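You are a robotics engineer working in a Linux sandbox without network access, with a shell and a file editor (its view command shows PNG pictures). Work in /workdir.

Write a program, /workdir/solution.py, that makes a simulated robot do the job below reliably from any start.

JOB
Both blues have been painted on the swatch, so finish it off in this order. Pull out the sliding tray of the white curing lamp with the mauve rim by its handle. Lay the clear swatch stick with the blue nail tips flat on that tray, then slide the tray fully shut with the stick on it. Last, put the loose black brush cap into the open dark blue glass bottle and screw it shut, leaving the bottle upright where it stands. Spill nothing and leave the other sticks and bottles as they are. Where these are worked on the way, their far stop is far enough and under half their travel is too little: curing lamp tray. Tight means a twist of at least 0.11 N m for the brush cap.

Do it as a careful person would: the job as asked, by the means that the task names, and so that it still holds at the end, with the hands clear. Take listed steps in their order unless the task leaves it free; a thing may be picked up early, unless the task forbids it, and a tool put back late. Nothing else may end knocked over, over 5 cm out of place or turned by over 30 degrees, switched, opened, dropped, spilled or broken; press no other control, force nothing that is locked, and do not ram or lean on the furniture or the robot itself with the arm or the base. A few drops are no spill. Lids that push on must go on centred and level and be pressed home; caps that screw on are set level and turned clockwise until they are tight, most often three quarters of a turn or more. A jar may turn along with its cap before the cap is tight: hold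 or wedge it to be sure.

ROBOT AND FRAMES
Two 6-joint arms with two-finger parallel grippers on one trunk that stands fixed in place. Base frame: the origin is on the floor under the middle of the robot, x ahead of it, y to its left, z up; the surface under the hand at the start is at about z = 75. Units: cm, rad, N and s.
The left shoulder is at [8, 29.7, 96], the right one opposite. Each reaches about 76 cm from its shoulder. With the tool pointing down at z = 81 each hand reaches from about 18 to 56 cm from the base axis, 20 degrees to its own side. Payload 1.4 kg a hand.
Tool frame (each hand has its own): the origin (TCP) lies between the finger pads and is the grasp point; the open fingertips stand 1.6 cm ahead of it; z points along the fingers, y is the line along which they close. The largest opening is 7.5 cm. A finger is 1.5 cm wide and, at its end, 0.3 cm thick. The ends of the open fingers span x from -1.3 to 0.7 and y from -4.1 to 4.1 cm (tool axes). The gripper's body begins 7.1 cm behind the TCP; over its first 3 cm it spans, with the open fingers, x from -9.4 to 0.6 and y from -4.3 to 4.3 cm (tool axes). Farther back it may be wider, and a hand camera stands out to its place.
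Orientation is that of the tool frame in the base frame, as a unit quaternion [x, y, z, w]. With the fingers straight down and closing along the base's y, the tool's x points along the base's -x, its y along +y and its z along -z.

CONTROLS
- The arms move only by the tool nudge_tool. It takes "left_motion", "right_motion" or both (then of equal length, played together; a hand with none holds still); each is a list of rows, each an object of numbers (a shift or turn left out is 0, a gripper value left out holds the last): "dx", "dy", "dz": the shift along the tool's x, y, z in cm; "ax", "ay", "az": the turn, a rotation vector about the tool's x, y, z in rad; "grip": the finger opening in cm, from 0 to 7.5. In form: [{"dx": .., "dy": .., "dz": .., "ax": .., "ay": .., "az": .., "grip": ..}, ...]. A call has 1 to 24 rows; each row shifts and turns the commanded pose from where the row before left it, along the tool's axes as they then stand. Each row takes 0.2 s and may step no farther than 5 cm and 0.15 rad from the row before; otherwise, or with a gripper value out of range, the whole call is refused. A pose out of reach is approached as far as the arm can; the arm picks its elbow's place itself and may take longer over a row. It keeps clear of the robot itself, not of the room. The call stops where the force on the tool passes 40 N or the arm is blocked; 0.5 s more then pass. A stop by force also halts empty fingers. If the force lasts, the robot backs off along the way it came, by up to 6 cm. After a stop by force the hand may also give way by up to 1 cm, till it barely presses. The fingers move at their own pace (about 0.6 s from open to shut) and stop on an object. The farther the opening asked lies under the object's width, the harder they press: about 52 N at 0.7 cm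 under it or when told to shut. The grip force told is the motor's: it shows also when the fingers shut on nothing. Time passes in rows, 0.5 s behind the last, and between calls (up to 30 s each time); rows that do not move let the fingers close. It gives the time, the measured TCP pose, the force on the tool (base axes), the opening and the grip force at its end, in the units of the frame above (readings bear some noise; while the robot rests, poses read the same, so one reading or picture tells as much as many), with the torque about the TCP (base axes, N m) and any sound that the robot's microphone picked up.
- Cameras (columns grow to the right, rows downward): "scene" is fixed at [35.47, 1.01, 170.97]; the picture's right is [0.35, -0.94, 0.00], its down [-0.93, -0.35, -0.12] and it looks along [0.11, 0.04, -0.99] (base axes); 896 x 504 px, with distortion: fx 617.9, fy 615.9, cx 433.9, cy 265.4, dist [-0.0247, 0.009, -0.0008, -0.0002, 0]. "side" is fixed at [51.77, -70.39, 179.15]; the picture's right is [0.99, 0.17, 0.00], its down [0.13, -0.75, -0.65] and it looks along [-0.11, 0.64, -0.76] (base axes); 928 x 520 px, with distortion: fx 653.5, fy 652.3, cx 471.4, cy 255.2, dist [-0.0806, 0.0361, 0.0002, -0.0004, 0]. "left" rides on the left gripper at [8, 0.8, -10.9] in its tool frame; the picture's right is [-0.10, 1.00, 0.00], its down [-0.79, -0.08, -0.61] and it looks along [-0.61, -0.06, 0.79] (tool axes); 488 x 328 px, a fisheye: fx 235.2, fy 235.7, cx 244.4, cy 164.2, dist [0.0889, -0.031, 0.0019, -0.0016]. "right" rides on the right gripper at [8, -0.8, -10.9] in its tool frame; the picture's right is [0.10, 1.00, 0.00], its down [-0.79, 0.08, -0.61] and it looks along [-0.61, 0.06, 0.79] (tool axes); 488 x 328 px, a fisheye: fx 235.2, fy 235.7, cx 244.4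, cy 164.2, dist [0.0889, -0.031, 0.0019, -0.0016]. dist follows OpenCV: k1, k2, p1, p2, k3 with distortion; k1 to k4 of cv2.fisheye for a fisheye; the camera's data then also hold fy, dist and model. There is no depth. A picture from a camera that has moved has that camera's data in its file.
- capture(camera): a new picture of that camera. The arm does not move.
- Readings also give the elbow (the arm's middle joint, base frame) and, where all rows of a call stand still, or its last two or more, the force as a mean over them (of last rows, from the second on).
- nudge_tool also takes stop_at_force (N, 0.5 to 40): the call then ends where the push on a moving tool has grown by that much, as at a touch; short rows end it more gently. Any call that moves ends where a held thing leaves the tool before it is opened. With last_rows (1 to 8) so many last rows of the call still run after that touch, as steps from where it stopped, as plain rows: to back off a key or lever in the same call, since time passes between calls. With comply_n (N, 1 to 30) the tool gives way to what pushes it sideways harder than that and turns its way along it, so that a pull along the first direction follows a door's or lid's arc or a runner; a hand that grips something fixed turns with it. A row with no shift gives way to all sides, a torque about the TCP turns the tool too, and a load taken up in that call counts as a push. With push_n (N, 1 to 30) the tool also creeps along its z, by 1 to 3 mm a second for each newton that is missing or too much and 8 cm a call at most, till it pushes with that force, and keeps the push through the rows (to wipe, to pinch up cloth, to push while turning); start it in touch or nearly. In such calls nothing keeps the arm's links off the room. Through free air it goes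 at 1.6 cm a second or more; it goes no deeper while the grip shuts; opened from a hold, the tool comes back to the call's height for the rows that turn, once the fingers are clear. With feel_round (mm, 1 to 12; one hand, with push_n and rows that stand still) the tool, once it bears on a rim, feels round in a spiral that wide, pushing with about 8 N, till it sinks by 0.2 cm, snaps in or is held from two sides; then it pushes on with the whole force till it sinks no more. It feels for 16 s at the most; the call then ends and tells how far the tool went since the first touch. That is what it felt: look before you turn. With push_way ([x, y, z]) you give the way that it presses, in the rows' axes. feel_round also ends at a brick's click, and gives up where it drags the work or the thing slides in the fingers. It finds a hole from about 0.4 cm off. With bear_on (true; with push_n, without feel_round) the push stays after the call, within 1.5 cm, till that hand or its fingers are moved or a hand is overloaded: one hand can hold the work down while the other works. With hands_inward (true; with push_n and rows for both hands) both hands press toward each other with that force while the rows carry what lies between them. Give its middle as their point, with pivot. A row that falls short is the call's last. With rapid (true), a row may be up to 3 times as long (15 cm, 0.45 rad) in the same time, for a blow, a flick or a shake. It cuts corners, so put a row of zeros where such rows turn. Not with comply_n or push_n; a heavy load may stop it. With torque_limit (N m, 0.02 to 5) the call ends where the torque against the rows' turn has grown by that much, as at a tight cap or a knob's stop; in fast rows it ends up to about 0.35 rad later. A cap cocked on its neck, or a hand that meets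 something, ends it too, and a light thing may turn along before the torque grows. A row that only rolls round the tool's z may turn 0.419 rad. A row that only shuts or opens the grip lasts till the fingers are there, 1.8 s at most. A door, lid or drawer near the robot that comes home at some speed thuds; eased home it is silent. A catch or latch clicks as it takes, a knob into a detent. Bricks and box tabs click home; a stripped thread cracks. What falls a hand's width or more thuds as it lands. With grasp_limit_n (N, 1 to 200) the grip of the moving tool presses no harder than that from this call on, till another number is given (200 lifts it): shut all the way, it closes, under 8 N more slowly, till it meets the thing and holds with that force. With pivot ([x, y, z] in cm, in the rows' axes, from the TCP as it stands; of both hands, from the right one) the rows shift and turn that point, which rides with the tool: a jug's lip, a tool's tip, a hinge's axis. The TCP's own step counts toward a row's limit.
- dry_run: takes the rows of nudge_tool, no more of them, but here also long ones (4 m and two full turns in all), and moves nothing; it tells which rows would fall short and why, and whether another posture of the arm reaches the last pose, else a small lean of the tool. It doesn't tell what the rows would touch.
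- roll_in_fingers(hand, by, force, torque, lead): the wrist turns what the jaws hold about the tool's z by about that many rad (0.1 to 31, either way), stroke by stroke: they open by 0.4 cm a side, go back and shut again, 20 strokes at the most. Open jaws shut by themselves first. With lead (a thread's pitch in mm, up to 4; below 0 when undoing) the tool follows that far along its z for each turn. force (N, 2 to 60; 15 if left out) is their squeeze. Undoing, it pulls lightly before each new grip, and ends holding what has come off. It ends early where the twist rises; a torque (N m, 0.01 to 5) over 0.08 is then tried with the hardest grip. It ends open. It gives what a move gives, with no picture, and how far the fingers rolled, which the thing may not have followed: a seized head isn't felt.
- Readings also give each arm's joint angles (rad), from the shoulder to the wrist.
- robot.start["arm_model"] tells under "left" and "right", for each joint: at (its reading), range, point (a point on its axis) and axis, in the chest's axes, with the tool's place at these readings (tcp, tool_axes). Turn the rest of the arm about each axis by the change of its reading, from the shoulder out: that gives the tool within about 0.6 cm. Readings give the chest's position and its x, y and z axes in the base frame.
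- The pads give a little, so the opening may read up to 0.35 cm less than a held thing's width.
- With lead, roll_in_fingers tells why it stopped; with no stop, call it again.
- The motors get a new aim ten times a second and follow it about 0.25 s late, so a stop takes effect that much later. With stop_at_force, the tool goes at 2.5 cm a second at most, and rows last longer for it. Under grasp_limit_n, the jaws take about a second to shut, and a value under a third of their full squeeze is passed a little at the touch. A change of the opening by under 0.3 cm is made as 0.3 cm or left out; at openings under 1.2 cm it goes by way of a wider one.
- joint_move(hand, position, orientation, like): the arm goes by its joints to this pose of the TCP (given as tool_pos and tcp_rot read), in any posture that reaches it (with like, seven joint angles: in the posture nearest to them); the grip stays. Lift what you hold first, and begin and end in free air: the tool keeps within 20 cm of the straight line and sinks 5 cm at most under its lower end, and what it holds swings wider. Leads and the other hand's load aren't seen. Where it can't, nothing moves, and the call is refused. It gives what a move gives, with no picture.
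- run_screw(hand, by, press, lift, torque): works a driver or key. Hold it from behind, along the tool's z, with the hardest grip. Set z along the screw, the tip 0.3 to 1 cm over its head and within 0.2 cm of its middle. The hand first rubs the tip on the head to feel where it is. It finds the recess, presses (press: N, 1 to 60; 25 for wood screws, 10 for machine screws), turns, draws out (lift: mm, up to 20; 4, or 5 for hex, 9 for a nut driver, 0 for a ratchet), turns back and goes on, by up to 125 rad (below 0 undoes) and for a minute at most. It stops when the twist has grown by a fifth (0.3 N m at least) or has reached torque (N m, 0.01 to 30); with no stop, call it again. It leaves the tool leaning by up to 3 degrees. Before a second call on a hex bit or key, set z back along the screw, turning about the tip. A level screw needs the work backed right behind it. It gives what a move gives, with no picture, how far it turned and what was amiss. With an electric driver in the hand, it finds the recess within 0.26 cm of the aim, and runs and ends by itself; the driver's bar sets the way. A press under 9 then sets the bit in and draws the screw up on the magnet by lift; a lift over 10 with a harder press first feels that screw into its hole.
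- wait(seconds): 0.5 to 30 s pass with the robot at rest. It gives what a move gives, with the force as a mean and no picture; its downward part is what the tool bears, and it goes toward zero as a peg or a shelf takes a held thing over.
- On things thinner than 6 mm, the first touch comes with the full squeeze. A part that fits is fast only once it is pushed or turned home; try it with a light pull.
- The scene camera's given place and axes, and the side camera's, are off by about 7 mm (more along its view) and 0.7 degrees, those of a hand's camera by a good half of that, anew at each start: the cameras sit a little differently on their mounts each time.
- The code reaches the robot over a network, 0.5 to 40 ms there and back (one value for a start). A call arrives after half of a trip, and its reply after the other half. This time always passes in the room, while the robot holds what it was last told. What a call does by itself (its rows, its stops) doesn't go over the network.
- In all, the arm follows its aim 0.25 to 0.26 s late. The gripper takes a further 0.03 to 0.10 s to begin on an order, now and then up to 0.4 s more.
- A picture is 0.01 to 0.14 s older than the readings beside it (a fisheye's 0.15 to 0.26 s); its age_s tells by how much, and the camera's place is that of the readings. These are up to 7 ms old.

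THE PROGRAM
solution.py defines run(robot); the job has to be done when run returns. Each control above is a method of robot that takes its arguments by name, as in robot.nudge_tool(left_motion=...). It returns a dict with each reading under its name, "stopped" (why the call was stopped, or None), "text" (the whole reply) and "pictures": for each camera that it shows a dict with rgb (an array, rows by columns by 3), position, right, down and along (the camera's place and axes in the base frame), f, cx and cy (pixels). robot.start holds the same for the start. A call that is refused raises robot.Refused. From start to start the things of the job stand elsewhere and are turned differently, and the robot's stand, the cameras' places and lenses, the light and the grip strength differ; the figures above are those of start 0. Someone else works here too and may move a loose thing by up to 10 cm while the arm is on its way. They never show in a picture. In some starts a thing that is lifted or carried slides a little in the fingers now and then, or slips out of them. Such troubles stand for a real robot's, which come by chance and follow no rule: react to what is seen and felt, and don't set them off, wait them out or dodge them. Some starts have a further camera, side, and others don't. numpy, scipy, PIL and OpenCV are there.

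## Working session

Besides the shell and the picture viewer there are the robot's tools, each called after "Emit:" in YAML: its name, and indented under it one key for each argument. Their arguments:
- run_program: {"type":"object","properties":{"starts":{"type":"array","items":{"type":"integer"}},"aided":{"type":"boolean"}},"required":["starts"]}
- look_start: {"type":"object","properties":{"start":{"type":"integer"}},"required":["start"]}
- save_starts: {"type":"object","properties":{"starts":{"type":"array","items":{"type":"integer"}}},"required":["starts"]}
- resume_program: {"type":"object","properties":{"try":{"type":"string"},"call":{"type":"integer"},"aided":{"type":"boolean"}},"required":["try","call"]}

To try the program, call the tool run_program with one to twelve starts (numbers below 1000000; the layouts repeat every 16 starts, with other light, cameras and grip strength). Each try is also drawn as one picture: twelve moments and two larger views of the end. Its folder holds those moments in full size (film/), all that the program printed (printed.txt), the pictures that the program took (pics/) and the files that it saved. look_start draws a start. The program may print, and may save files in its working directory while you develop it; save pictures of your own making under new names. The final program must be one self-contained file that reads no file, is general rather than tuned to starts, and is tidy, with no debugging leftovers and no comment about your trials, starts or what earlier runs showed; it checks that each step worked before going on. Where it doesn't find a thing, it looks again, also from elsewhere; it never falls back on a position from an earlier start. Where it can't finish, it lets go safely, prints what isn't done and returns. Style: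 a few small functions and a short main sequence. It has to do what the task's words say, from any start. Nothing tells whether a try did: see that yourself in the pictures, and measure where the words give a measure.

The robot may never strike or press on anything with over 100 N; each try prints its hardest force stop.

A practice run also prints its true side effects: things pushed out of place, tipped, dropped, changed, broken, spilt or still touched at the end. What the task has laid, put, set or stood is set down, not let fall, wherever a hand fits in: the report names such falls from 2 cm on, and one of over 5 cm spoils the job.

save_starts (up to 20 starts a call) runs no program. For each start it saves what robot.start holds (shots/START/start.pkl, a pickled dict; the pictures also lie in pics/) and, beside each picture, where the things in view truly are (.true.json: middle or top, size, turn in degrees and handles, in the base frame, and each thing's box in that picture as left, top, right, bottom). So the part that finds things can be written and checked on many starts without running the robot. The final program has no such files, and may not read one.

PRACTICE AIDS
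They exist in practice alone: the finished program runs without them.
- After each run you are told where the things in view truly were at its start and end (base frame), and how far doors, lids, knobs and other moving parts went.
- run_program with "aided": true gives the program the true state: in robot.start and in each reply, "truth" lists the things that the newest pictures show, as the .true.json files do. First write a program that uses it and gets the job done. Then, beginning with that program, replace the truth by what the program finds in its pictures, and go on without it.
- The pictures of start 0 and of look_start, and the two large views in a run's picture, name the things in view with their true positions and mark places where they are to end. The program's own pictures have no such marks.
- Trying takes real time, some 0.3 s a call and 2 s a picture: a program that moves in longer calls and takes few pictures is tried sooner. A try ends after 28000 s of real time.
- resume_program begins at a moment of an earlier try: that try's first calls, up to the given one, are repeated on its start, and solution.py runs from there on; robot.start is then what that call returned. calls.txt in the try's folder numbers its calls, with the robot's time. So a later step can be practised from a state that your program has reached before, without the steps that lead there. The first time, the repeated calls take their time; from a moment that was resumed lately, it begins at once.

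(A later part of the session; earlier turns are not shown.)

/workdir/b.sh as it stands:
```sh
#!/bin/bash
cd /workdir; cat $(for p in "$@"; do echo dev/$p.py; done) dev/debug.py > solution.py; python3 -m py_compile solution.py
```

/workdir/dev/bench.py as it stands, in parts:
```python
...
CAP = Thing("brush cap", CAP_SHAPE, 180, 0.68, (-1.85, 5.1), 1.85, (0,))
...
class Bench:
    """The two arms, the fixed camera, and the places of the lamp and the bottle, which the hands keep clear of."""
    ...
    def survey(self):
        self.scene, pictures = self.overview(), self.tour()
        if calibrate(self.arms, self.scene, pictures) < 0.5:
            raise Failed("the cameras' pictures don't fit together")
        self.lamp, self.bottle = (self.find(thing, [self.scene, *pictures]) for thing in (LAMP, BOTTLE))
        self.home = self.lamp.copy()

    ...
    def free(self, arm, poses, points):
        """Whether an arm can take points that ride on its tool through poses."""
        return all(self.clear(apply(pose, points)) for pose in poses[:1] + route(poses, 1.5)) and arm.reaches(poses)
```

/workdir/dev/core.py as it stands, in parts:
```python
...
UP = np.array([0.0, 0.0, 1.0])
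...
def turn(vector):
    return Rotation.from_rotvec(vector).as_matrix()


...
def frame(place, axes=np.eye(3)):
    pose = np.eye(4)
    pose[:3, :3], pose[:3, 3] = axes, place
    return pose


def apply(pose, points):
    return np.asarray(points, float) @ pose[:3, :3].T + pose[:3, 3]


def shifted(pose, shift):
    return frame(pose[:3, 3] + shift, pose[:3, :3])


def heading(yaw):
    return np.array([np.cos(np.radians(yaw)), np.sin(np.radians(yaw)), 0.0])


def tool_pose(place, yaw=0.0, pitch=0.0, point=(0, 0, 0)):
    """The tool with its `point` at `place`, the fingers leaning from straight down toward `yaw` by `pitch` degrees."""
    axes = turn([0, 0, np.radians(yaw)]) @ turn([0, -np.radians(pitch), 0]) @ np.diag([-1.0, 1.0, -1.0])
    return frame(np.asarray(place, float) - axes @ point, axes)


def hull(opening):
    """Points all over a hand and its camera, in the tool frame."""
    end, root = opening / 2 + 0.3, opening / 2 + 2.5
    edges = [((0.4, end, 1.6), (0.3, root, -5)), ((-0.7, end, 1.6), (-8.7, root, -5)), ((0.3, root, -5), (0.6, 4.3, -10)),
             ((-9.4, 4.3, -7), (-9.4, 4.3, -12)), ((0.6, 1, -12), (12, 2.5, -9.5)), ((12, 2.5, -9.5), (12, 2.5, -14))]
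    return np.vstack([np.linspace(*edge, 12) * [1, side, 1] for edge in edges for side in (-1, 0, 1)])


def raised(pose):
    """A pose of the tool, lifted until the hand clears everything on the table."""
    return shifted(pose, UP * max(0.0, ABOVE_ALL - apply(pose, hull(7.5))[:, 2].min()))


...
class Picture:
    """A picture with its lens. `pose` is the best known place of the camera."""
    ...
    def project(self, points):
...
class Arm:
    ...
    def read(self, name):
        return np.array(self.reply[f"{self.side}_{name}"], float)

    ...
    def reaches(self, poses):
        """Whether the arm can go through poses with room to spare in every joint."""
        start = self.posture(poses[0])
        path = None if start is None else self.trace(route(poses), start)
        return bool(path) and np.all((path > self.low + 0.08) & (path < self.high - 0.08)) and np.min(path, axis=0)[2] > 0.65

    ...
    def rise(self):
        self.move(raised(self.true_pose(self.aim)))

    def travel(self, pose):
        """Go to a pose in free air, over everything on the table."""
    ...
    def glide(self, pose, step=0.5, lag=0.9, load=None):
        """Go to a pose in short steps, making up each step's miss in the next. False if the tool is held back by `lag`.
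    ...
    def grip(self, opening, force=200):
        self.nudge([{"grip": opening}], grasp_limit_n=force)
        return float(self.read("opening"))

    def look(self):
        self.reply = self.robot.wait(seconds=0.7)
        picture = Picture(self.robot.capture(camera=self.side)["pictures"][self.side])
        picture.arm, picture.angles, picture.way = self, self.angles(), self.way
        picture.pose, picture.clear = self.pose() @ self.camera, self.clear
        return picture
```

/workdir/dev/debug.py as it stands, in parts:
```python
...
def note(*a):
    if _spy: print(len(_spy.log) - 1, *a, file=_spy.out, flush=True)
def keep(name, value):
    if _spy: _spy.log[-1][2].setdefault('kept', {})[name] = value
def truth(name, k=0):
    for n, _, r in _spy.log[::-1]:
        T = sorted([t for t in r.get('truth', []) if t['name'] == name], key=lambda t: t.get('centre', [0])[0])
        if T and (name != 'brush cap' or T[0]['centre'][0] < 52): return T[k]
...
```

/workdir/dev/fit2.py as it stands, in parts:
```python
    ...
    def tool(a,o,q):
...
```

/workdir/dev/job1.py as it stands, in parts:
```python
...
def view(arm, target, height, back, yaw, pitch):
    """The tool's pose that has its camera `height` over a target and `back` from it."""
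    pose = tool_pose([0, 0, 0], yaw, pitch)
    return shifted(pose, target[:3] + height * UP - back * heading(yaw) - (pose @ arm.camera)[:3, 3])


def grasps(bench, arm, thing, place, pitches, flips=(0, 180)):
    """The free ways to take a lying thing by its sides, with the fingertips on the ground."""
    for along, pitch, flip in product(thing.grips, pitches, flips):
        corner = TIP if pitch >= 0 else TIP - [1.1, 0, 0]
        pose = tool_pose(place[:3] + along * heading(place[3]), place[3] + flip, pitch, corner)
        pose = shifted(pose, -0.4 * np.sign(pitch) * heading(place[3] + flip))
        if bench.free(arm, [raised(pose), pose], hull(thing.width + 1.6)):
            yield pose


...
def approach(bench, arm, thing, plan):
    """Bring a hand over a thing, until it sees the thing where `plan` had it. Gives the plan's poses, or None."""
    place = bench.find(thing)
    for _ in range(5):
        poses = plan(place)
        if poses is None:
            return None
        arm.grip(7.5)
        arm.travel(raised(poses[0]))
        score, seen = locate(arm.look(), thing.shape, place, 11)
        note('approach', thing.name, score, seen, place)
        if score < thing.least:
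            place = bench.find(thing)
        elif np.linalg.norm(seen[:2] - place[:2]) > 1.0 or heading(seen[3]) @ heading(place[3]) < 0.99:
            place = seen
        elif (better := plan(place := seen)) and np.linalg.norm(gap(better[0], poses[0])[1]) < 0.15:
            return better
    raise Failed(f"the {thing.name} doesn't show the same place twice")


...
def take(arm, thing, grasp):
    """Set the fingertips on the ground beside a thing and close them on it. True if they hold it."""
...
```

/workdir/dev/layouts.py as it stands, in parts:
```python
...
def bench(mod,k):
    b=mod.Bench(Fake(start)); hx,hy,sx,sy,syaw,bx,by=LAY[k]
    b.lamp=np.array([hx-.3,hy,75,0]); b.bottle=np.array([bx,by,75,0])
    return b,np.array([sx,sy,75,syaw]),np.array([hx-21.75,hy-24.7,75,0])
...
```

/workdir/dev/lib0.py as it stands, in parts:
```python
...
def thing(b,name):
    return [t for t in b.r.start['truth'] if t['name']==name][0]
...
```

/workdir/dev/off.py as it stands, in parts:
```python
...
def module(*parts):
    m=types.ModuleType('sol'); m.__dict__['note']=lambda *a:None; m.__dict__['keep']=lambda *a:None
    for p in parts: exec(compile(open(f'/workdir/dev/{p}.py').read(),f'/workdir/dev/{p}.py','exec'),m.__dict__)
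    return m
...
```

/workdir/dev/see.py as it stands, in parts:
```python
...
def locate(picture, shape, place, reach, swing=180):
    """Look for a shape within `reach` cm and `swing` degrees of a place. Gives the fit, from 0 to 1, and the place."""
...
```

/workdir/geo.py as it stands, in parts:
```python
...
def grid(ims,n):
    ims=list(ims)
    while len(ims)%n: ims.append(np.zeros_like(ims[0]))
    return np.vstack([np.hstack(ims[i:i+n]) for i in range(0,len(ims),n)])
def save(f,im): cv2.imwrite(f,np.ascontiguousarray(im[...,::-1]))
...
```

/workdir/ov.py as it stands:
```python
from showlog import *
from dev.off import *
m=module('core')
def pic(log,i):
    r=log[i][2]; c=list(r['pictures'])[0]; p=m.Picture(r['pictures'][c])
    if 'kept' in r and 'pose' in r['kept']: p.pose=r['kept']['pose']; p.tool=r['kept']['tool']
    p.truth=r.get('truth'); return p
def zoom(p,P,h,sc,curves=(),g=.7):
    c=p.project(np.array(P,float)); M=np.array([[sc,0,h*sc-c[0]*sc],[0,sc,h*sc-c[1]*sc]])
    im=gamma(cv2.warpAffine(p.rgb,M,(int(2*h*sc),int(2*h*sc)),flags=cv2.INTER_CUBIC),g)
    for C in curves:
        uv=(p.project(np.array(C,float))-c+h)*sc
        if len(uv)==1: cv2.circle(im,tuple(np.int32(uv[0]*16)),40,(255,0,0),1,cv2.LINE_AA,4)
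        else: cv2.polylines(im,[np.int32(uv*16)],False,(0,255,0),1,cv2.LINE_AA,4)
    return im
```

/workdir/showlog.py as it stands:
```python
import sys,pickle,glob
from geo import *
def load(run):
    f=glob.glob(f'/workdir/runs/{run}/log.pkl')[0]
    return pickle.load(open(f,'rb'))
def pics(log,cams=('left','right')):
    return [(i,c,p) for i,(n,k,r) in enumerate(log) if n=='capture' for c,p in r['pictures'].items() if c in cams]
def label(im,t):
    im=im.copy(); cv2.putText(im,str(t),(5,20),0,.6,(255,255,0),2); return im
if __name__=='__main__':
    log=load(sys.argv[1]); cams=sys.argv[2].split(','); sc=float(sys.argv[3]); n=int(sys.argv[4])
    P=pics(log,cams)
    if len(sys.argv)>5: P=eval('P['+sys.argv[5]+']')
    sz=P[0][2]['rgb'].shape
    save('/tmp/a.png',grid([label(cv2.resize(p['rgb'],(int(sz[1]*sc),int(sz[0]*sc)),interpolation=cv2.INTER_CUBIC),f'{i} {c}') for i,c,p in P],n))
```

```bash
cd /workdir; for s in 2 1; do echo == $s; grep -v 'calib\|bear' runs/023_start$s/notes.txt | cut -c1-260 | grep -v '^ '; done; python3 showlog.py 023_start1 left,right 0.8 4 12:
```

```text
== 2
52 find lamp (0.8806688189506531, array([61.88,  8.82, 75.  ,  0.  ]))
52 find bottle (0.9057693481445312, array([43.42, -6.62, 75.  ,  0.  ]))
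52 find brush cap (0.68, None)
59 find brush cap (0.8253034949302673, array([ 40.08, -15.71,  75.  ,  -2.  ]))
65 approach brush cap 0.5742608308792114 [  40.62  -15.83   75.   -180.5 ] [ 40.08 -15.71  75.    -2.  ]
65 find brush cap (0.68, None)
72 find brush cap (0.824583113193512, array([ 40.08, -15.71,  75.  ,  -2.  ]))
78 approach brush cap 0.573993444442749 [  40.62  -15.83   75.   -180.5 ] [ 40.08 -15.71  75.    -2.  ]
78 find brush cap (0.68, None)
85 find brush cap (0.8240746259689331, array([ 40.08, -15.71,  75.  ,  -2.  ]))
91 approach brush cap 0.5781418681144714 [  40.58  -15.83   75.   -182.  ] [ 40.08 -15.71  75.    -2.  ]
91 find brush cap (0.68, None)
98 find brush cap (0.8266276717185974, array([ 40.08, -15.71,  75.  ,  -2.  ]))
104 approach brush cap 0.5752940773963928 [  40.62  -15.83   75.   -182.  ] [ 40.08 -15.71  75.    -2.  ]
104 find brush cap (0.68, None)
111 find brush cap (0.8269400000572205, array([ 40.12, -15.71,  75.  ,  -2.  ]))
117 approach brush cap 0.5448248386383057 [  40.62  -15.87   75.   -183.5 ] [ 40.12 -15.71  75.    -2.  ]
117 find brush cap (0.68, None)
124 find brush cap (0.8270112872123718, array([ 40.08, -15.71,  75.  ,  -2.  ]))
== 1
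52 find lamp (0.8768153190612793, array([61.63,  4.51, 75.  ,  0.  ]))
52 find bottle (0.889436662197113, array([ 31.92, -10.33,  75.  ,   0.  ]))
52 find brush cap (0.68, None)
59 find brush cap (0.68, None)
104 find brush cap (0.8807604908943176, array([ 39.96, -20.13,  75.  ,  -0.5 ]))
110 approach brush cap 0.6923222541809082 [ 40.01 -20.3   75.     0.  ] [ 39.96 -20.13  75.    -0.5 ]
113    glide [-0.61  0.26 -1.17] [2.6 2.8 0.6]
114    glide [-0.69  0.39 -0.04] [-3.  -1.9  2.8]
115    glide [1.71 0.76 1.42] [-2.6 -1.   3. ]
116    glide [1.19 0.59 1.31] [0.4 1.4 2.7]
117 touch [0.06 0.06 0.12] [-3.  -0.4  7.1]
118 took 1.76 15.2 [0.17 0.05 0.1 ]
119 grip 1.74 27.9
122 lifted {'name': 'brush cap', 'centre': [41.7, -20.2, 87.6], 'size': [1.9, 1.9, 7.0], 'yaw': -90.0, 'tilt': 91, 'foot_top_z': [86.3, 88.8]} {'name': 'blue polish bottle', 'centre': [32.0, -10.4, 77.6], 'size': [3.3, 3.3, 5.2], 'yaw': -91.0, 'tilt': 0, 'foot
127    glide [ 0.48  0.15 -0.78] [0.4 0.  1.9]
128    glide [-0.03  0.06  0.05] [-0.5  0.1  2. ]
129    glide [-0.91  0.23 -1.  ] [-0.5  0.9  1.5]
131 over {'name': 'brush cap', 'centre': [31.9, -10.1, 85.0], 'size': [1.9, 1.9, 7.0], 'yaw': -175.0, 'tilt': 0, 'foot_top_z': [81.5, 88.5]} {'name': 'blue polish bottle', 'centre': [32.0, -10.4, 77.6], 'size': [3.3, 3.3, 5.2], 'yaw': -91.0, 'tilt': 0, 'foot_t
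136 view {'name': 'brush cap', 'centre': [31.9, -10.1, 85.0], 'size': [1.9, 1.9, 7.0], 'yaw': -175.0, 'tilt': 0, 'foot_top_z': [81.5, 88.5]} {'name': 'blue polish bottle', 'centre': [32.0, -10.4, 77.6], 'size': [3.3, 3.3, 5.2], 'yaw': -91.0, 'tilt': 0, 'foot_t
141 view {'name': 'brush cap', 'centre': [31.9, -10.1, 85.0], 'size': [1.9, 1.9, 7.0], 'yaw': -175.0, 'tilt': 0, 'foot_top_z': [81.5, 88.5]} {'name': 'blue polish bottle', 'centre': [32.0, -10.4, 77.6], 'size': [3.3, 3.3, 5.2], 'yaw': -91.0, 'tilt': 0, 'foot_t
142    glide [-0.88 -0.08  0.99] [-3.5  0.3  0.4]
143    glide [-0.32  0.6   0.57] [-4.  -0.5  1.2]
144    glide [2.97 0.98 1.16] [-0.3 -0.6  1.3]
146 down 0 True {'name': 'brush cap', 'centre': [32.3, -10.1, 84.0], 'size': [1.9, 1.9, 7.0], 'yaw': -175.0, 'tilt': 1, 'foot_top_z': [80.5, 87.5]} {'name': 'blue polish bottle', 'centre': [32.0, -10.4, 77.6], 'size': [3.3, 3.3, 5.2], 'yaw': -91.0, 'tilt': 0, 
147    glide [1.3  0.32 1.6 ] [-4.4  1.2  2.7]
148    glide [1.32 0.68 5.14] [ 0.5 -0.3  2.7]
149    glide [1.35 3.61 8.38] [-0.2 -0.5  3.6]
151 down -1 False {'name': 'brush cap', 'centre': [32.2, -9.8, 83.8], 'size': [1.9, 1.9, 7.0], 'yaw': -175.0, 'tilt': 2, 'foot_top_z': [80.3, 87.4]} {'name': 'blue polish bottle', 'centre': [32.0, -10.2, 77.7], 'size': [3.3, 3.3, 5.2], 'yaw': -91.0, 'tilt': 4,
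152    glide [ 2.44  2.77 10.79] [-1.2  0.4  6.9]
154 down -2.5 False {'name': 'brush cap', 'centre': [32.2, -9.8, 83.8], 'size': [1.9, 1.9, 7.0], 'yaw': -176.0, 'tilt': 3, 'foot_top_z': [80.3, 87.4]} {'name': 'blue polish bottle', 'centre': [32.0, -10.2, 77.7], 'size': [3.3, 3.3, 5.2], 'yaw': -91.0, 'tilt': 
155    glide [ 2.94  3.96 13.93] [-2.9 -0.9 11.2]
157 down -4 False {'name': 'brush cap', 'centre': [32.3, -9.6, 83.9], 'size': [1.9, 1.9, 7.0], 'yaw': -176.0, 'tilt': 4, 'foot_top_z': [80.3, 87.4]} {'name': 'blue polish bottle', 'centre': [32.0, -10.1, 77.8], 'size': [3.3, 3.3, 5.2], 'yaw': -91.0, 'tilt': 6,
158    glide [ 3.78  5.19 16.98] [-0.1 -2.  14.4]
160 down -4.6 False {'name': 'brush cap', 'centre': [32.3, -9.4, 83.9], 'size': [1.9, 1.9, 7.0], 'yaw': -176.0, 'tilt': 5, 'foot_top_z': [80.3, 87.5]} {'name': 'blue polish bottle', 'centre': [32.1, -10.0, 77.8], 'size': [3.3, 3.3, 5.2], 'yaw': -91.0, 'tilt': 
163 released {'name': 'brush cap', 'centre': [31.0, -6.4, 75.9], 'size': [1.9, 1.9, 7.0], 'yaw': 146.0, 'tilt': 91, 'foot_top_z': [74.7, 77.1]} {'name': 'blue polish bottle', 'centre': [32.0, -10.4, 77.6], 'size': [3.3, 3.3, 5.2], 'yaw': -91.0, 'tilt': 0, 'foo
167 clear {'name': 'brush cap', 'centre': [31.0, -6.4, 75.9], 'size': [1.9, 1.9, 7.0], 'yaw': 146.0, 'tilt': 91, 'foot_top_z': [74.7, 77.1]} {'name': 'blue polish bottle', 'centre': [32.0, -10.4, 77.6], 'size': [3.3, 3.3, 5.2], 'yaw': -91.0, 'tilt': 0, 'foot_t
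```

View /tmp/a.png

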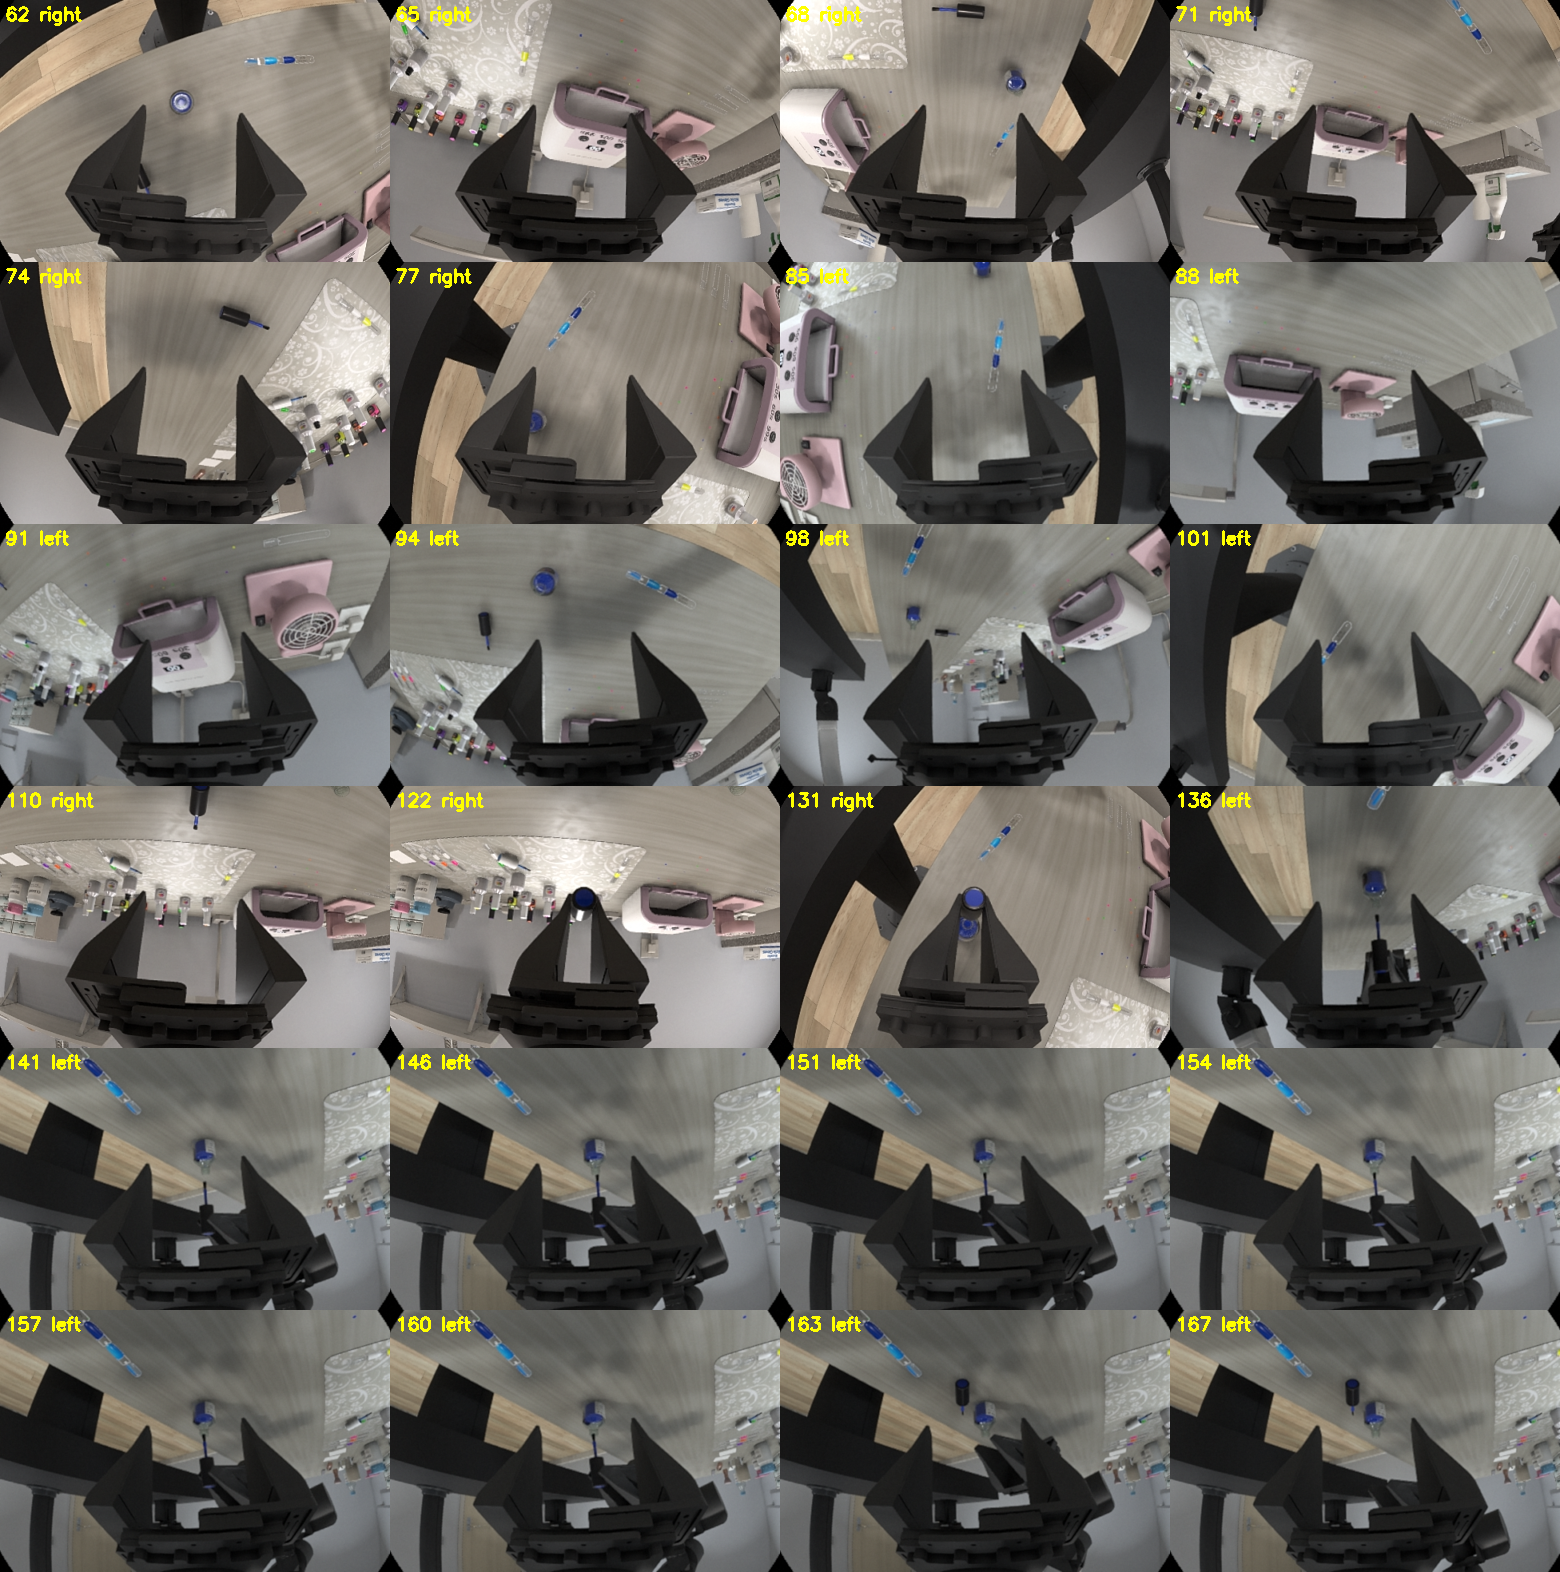

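```bash
cd /workdir; python3 - <<'EOF'
from ov import *
log=load('023_start1')
ims=[]
for i in (136,141,151):
    p=pic(log,i); k=log[i][2]['kept']
    ims.append(zoom(p,k['neck']+[0,0,1],55,5,[[k['neck']],[k['tip']]])[::-1,::-1])
p=pic(log,131); ims.append(zoom(p,k['neck']+[0,0,2],55,5,[[k['neck']]]))
p=pic(log,122); ims.append(zoom(p,p.tool[:3,3],55,5))
p=pic(log,167); ims.append(zoom(p,k['neck']+[0,0,-2],55,5,[[k['neck']]])[::-1,::-1])
save('/tmp/a.png',grid(ims,3))
EOF
```

```text
(no output)
```

View /tmp/a.png

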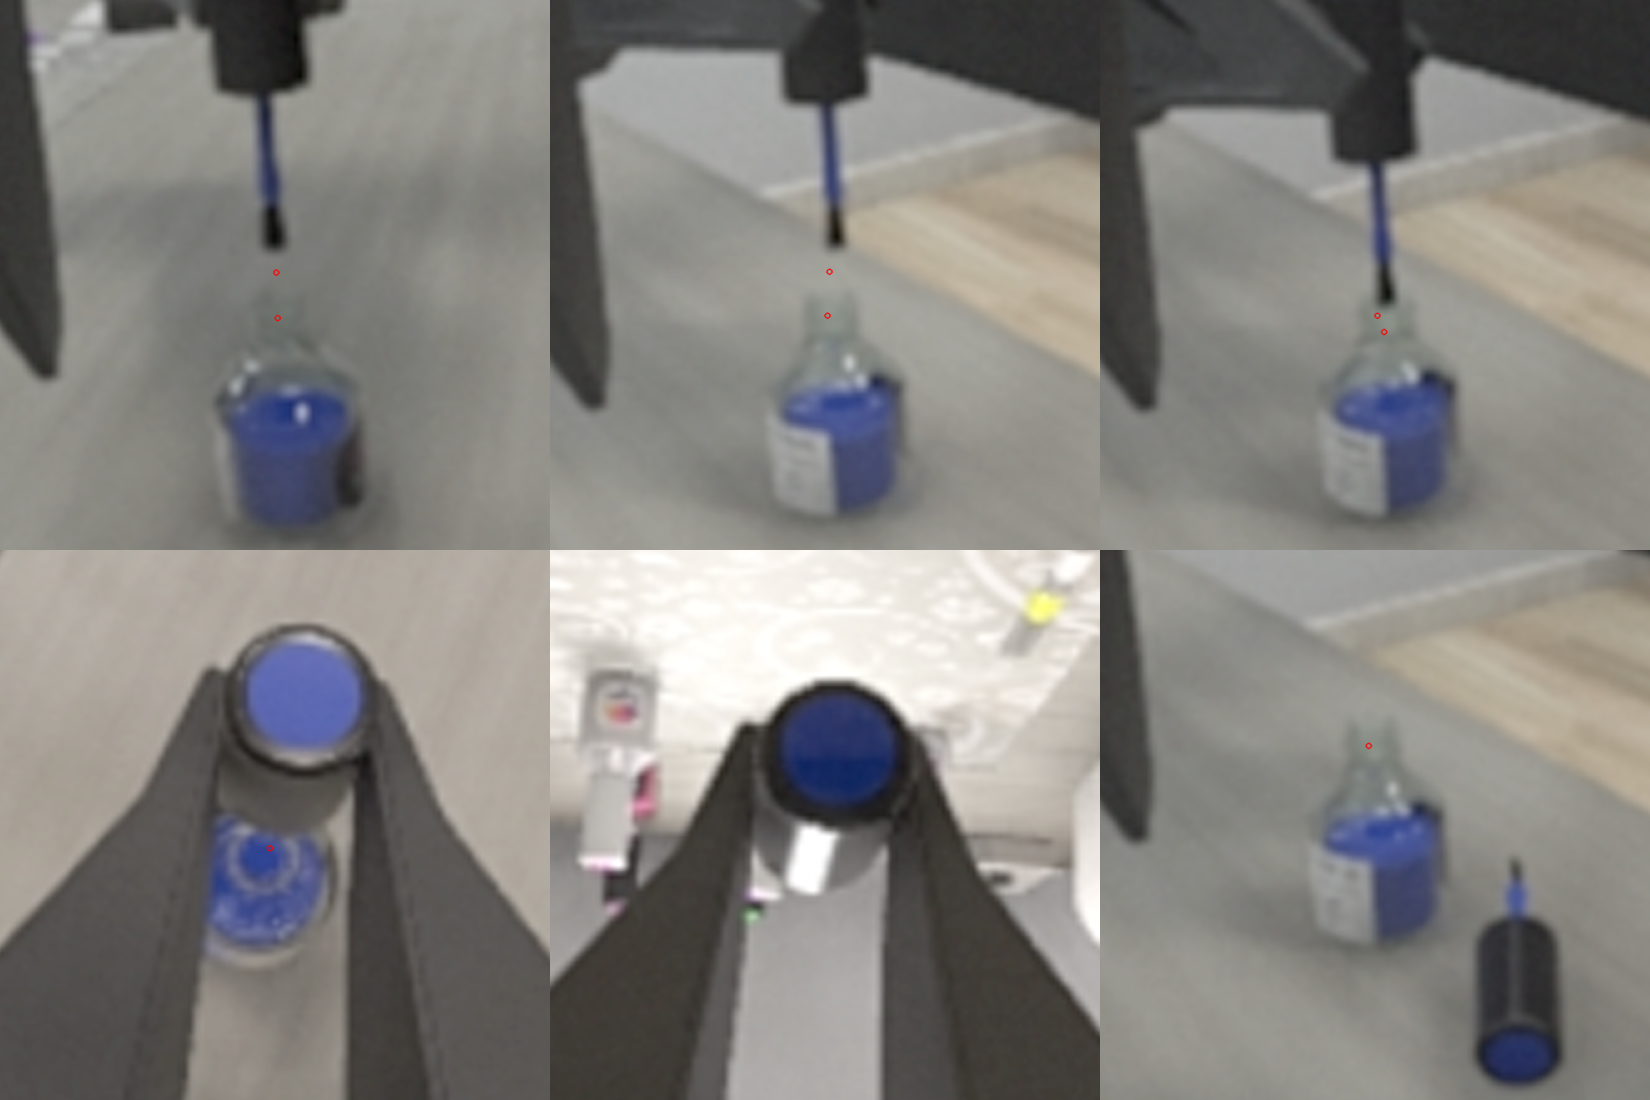

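```bash
cd /workdir; cat recal.py; python3 - <<'EOF'
from dev.cache import *
from ov import *
mod=module('core','calib','see','bench')
log=load('023_start1')
print([(i,list(r['pictures'])) for i,(n,k,r) in enumerate(log) if n=='capture'][:16])
p=mod.Picture(log[59][2]['pictures']['scene'])
print(mod.locate(p,mod.CAP_SHAPE,[40,-20,75,0],5))
c=p.colours
q=p.project(np.array([41.,-20.2,76])).astype(int); s=np.s_[q[1]-35:q[1]+35,q[0]-35:q[0]+35]
ims=[p.rgb[s]]+[np.uint8(np.dstack([c[k][s]]*3)*255) for k in ('black','navy')]
save('/tmp/a.png',np.vstack([cv2.resize(np.hstack(ims),None,fx=4.2667,fy=4.2667,interpolation=cv2.INTER_NEAREST)[:,:896],p.rgb]))
EOF
```

```text
from ov import *
import time
def rebuild(run,mod,n=12):
    log=load(run); arms={s:mod.Arm(Fake(log[0][2]),s) for s in('right','left')}; shots=[]; scene=None; allp={}
    for i,(name,k,r) in enumerate(log):
        if name!='capture': 
            for a in arms.values(): a.reply=r
            continue
        c=k['camera']; p=mod.Picture(r['pictures'][c]); p.truth=r.get('truth'); p.i=i; allp[i]=p; p.cam=c
        if c=='scene':
            if scene is None: scene=p
            continue
        if c=='side': continue
        a=arms[c]; p.arm=a; p.clear=a.clear; p.angles=a.angles(); p.way=r['kept']['state'][1]; p.opening=float(a.read('opening')); p.pose=a.true_pose(p.angles,p.way)@a.camera
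        if len(shots)<n: shots.append(p)
    for a in arms.values(): a.reply=log[0][2]
    return log,list(arms.values()),scene,shots,allp
def repose(allp,scene):
    for p in allp.values():
        if hasattr(p,'arm'): p.tool=p.arm.true_pose(p.angles,p.way); p.pose=p.tool@p.arm.camera
        elif p.cam=='scene': p.pose=scene.pose
def top(p,x0,x1,y0,y1,res,z):
    X,Y=np.meshgrid(np.arange(x1,x0,-res),np.arange(y1,y0,-res),indexing='ij')
    return p.sample(p.rgb,np.dstack([X,Y,np.full_like(X,z)]))
[(7, ['scene']), (10, ['right']), (13, ['right']), (16, ['right']), (19, ['right']), (22, ['right']), (25, ['right']), (33, ['left']), (36, ['left']), (39, ['left']), (42, ['left']), (46, ['left']), (49, ['left']), (59, ['scene']), (62, ['right']), (65, ['right'])]
(0.6620066165924072, array([ 39.04, -19.25,  75.  ,  -0.5 ]))
```

View /tmp/a.png

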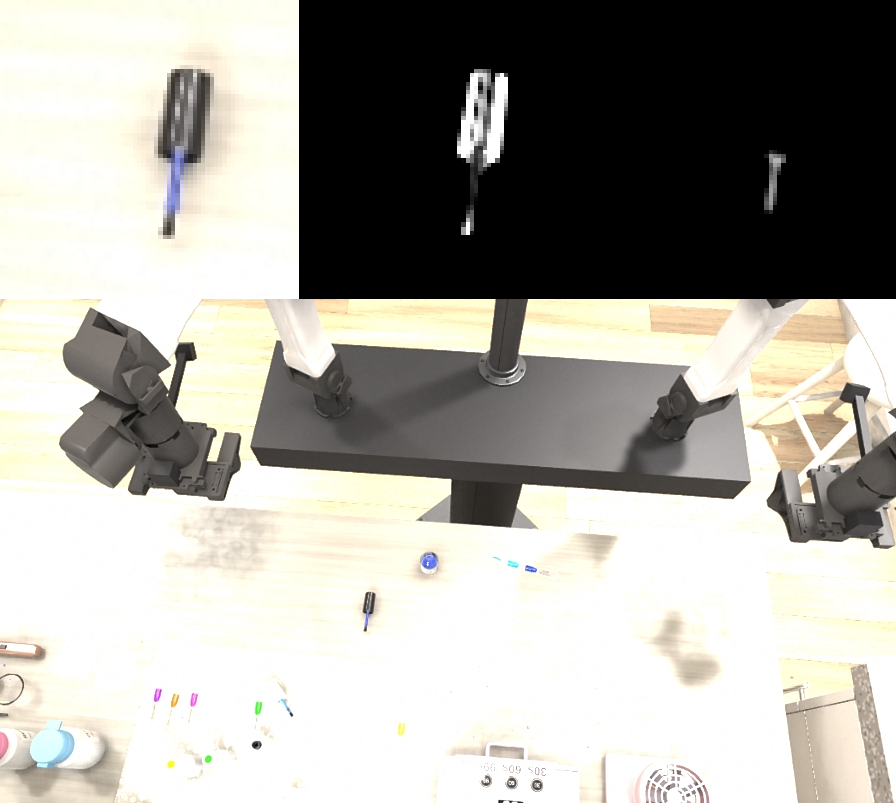

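```bash
cd /workdir; python3 - <<'EOF'
s=open('dev/job1.py').read()
s=s.replace('''def grasps(bench''','''def overlook(grasp):
    """A pose over a grasp that has the thing well in the hand camera's view."""
    return raised(grasp @ frame([0, 0, 0], turn([0, max(0.0, np.arcsin(-grasp[2, 0]) - 0.35), 0])))


def grasps(bench''',1)
s=s.replace("bench.free(arm, [raised(pose), pose], hull(thing.width + 1.6))","bench.free(arm, [overlook(pose), shifted(pose, 2.5 * UP), pose], hull(thing.width + 1.6))")
s=s.replace("arm.travel(raised(poses[0]))","arm.travel(overlook(poses[0]))")
open('dev/job1.py','w').write(s)
EOF
cat > dev/e9.py <<'EOF'

BR=np.array([-4.42,0,4.41])
def side_view(bench,neck,bearing,avoid,height):
    arm=bench.left
    for back,side,pitch in product((18,20,22,24,27),(0,-20,20,-35,35),(20,8)):
        pose=tool_pose([0,0,0],bearing+side,pitch); pose=shifted(pose,neck+height*UP-back*heading(bearing)-(pose@arm.camera)[:3,3])
        if np.linalg.norm(apply(pose,hull(7.5))[:,None]-avoid,axis=-1).min()>5 and bench.free(arm,[raised(pose),pose],hull(7.5)):
            note('view',bearing,height,back,side,pitch); return pose
def tr(tag):
    c,b=truth('brush cap'),truth('blue polish bottle')
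    note(tag,c['centre'],c['tilt'],b['centre'],b['tilt'],b['yaw']); keep('true',(c,b))
def run(robot):
    b=Bench(robot); b.survey(); r=b.right
    poses=approach(b,r,CAP,lambda place:next(([g] for g in grasps(b,r,CAP,place,(40,),(0,))),None))
    take(r,CAP,poses[0]); r.grip(0,30); note('grip',r.read('opening'),r.read('grasp_force'))
    r.rise()
    neck=b.bottle[:3]+5.2*UP
    yaw=next(y for y in (-70,-80,-90) if r.reaches([tool_pose(neck+h*UP,y,-50,BR) for h in (3,-4.6)]))
    over=tool_pose(neck+1.0*UP,yaw,-50,BR)
    r.travel(shifted(over,1.5*UP)); r.glide(over); r.look(); keep('tip',apply(r.pose(),BR)); keep('neck',neck); tr('over')
    for bearing,height in ((-30,11),(-45,16),(-75,11),(-75,16),(-120,16),(-120,11)):
        pose=side_view(b,neck,bearing,apply(over,hull(2)),height)
        if pose is None: continue
        b.left.travel(pose); b.left.look(); keep('tip',apply(r.pose(),BR)); keep('neck',neck); keep('right',r.pose()); tr('view')
    for d in ((.3,0,0),(.3,.3,0),(0,0,0),(-.2,-.1,-.5),(0,0,-.5)):
        ok=r.glide(shifted(over,d),0.2); b.left.look(); keep('tip',apply(r.pose(),BR)); keep('neck',neck); note('tip',apply(r.pose(),BR)); tr(f'{d} {ok}')
EOF
./b.sh core calib see bench job1 e9
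```

```text
(no output)
```

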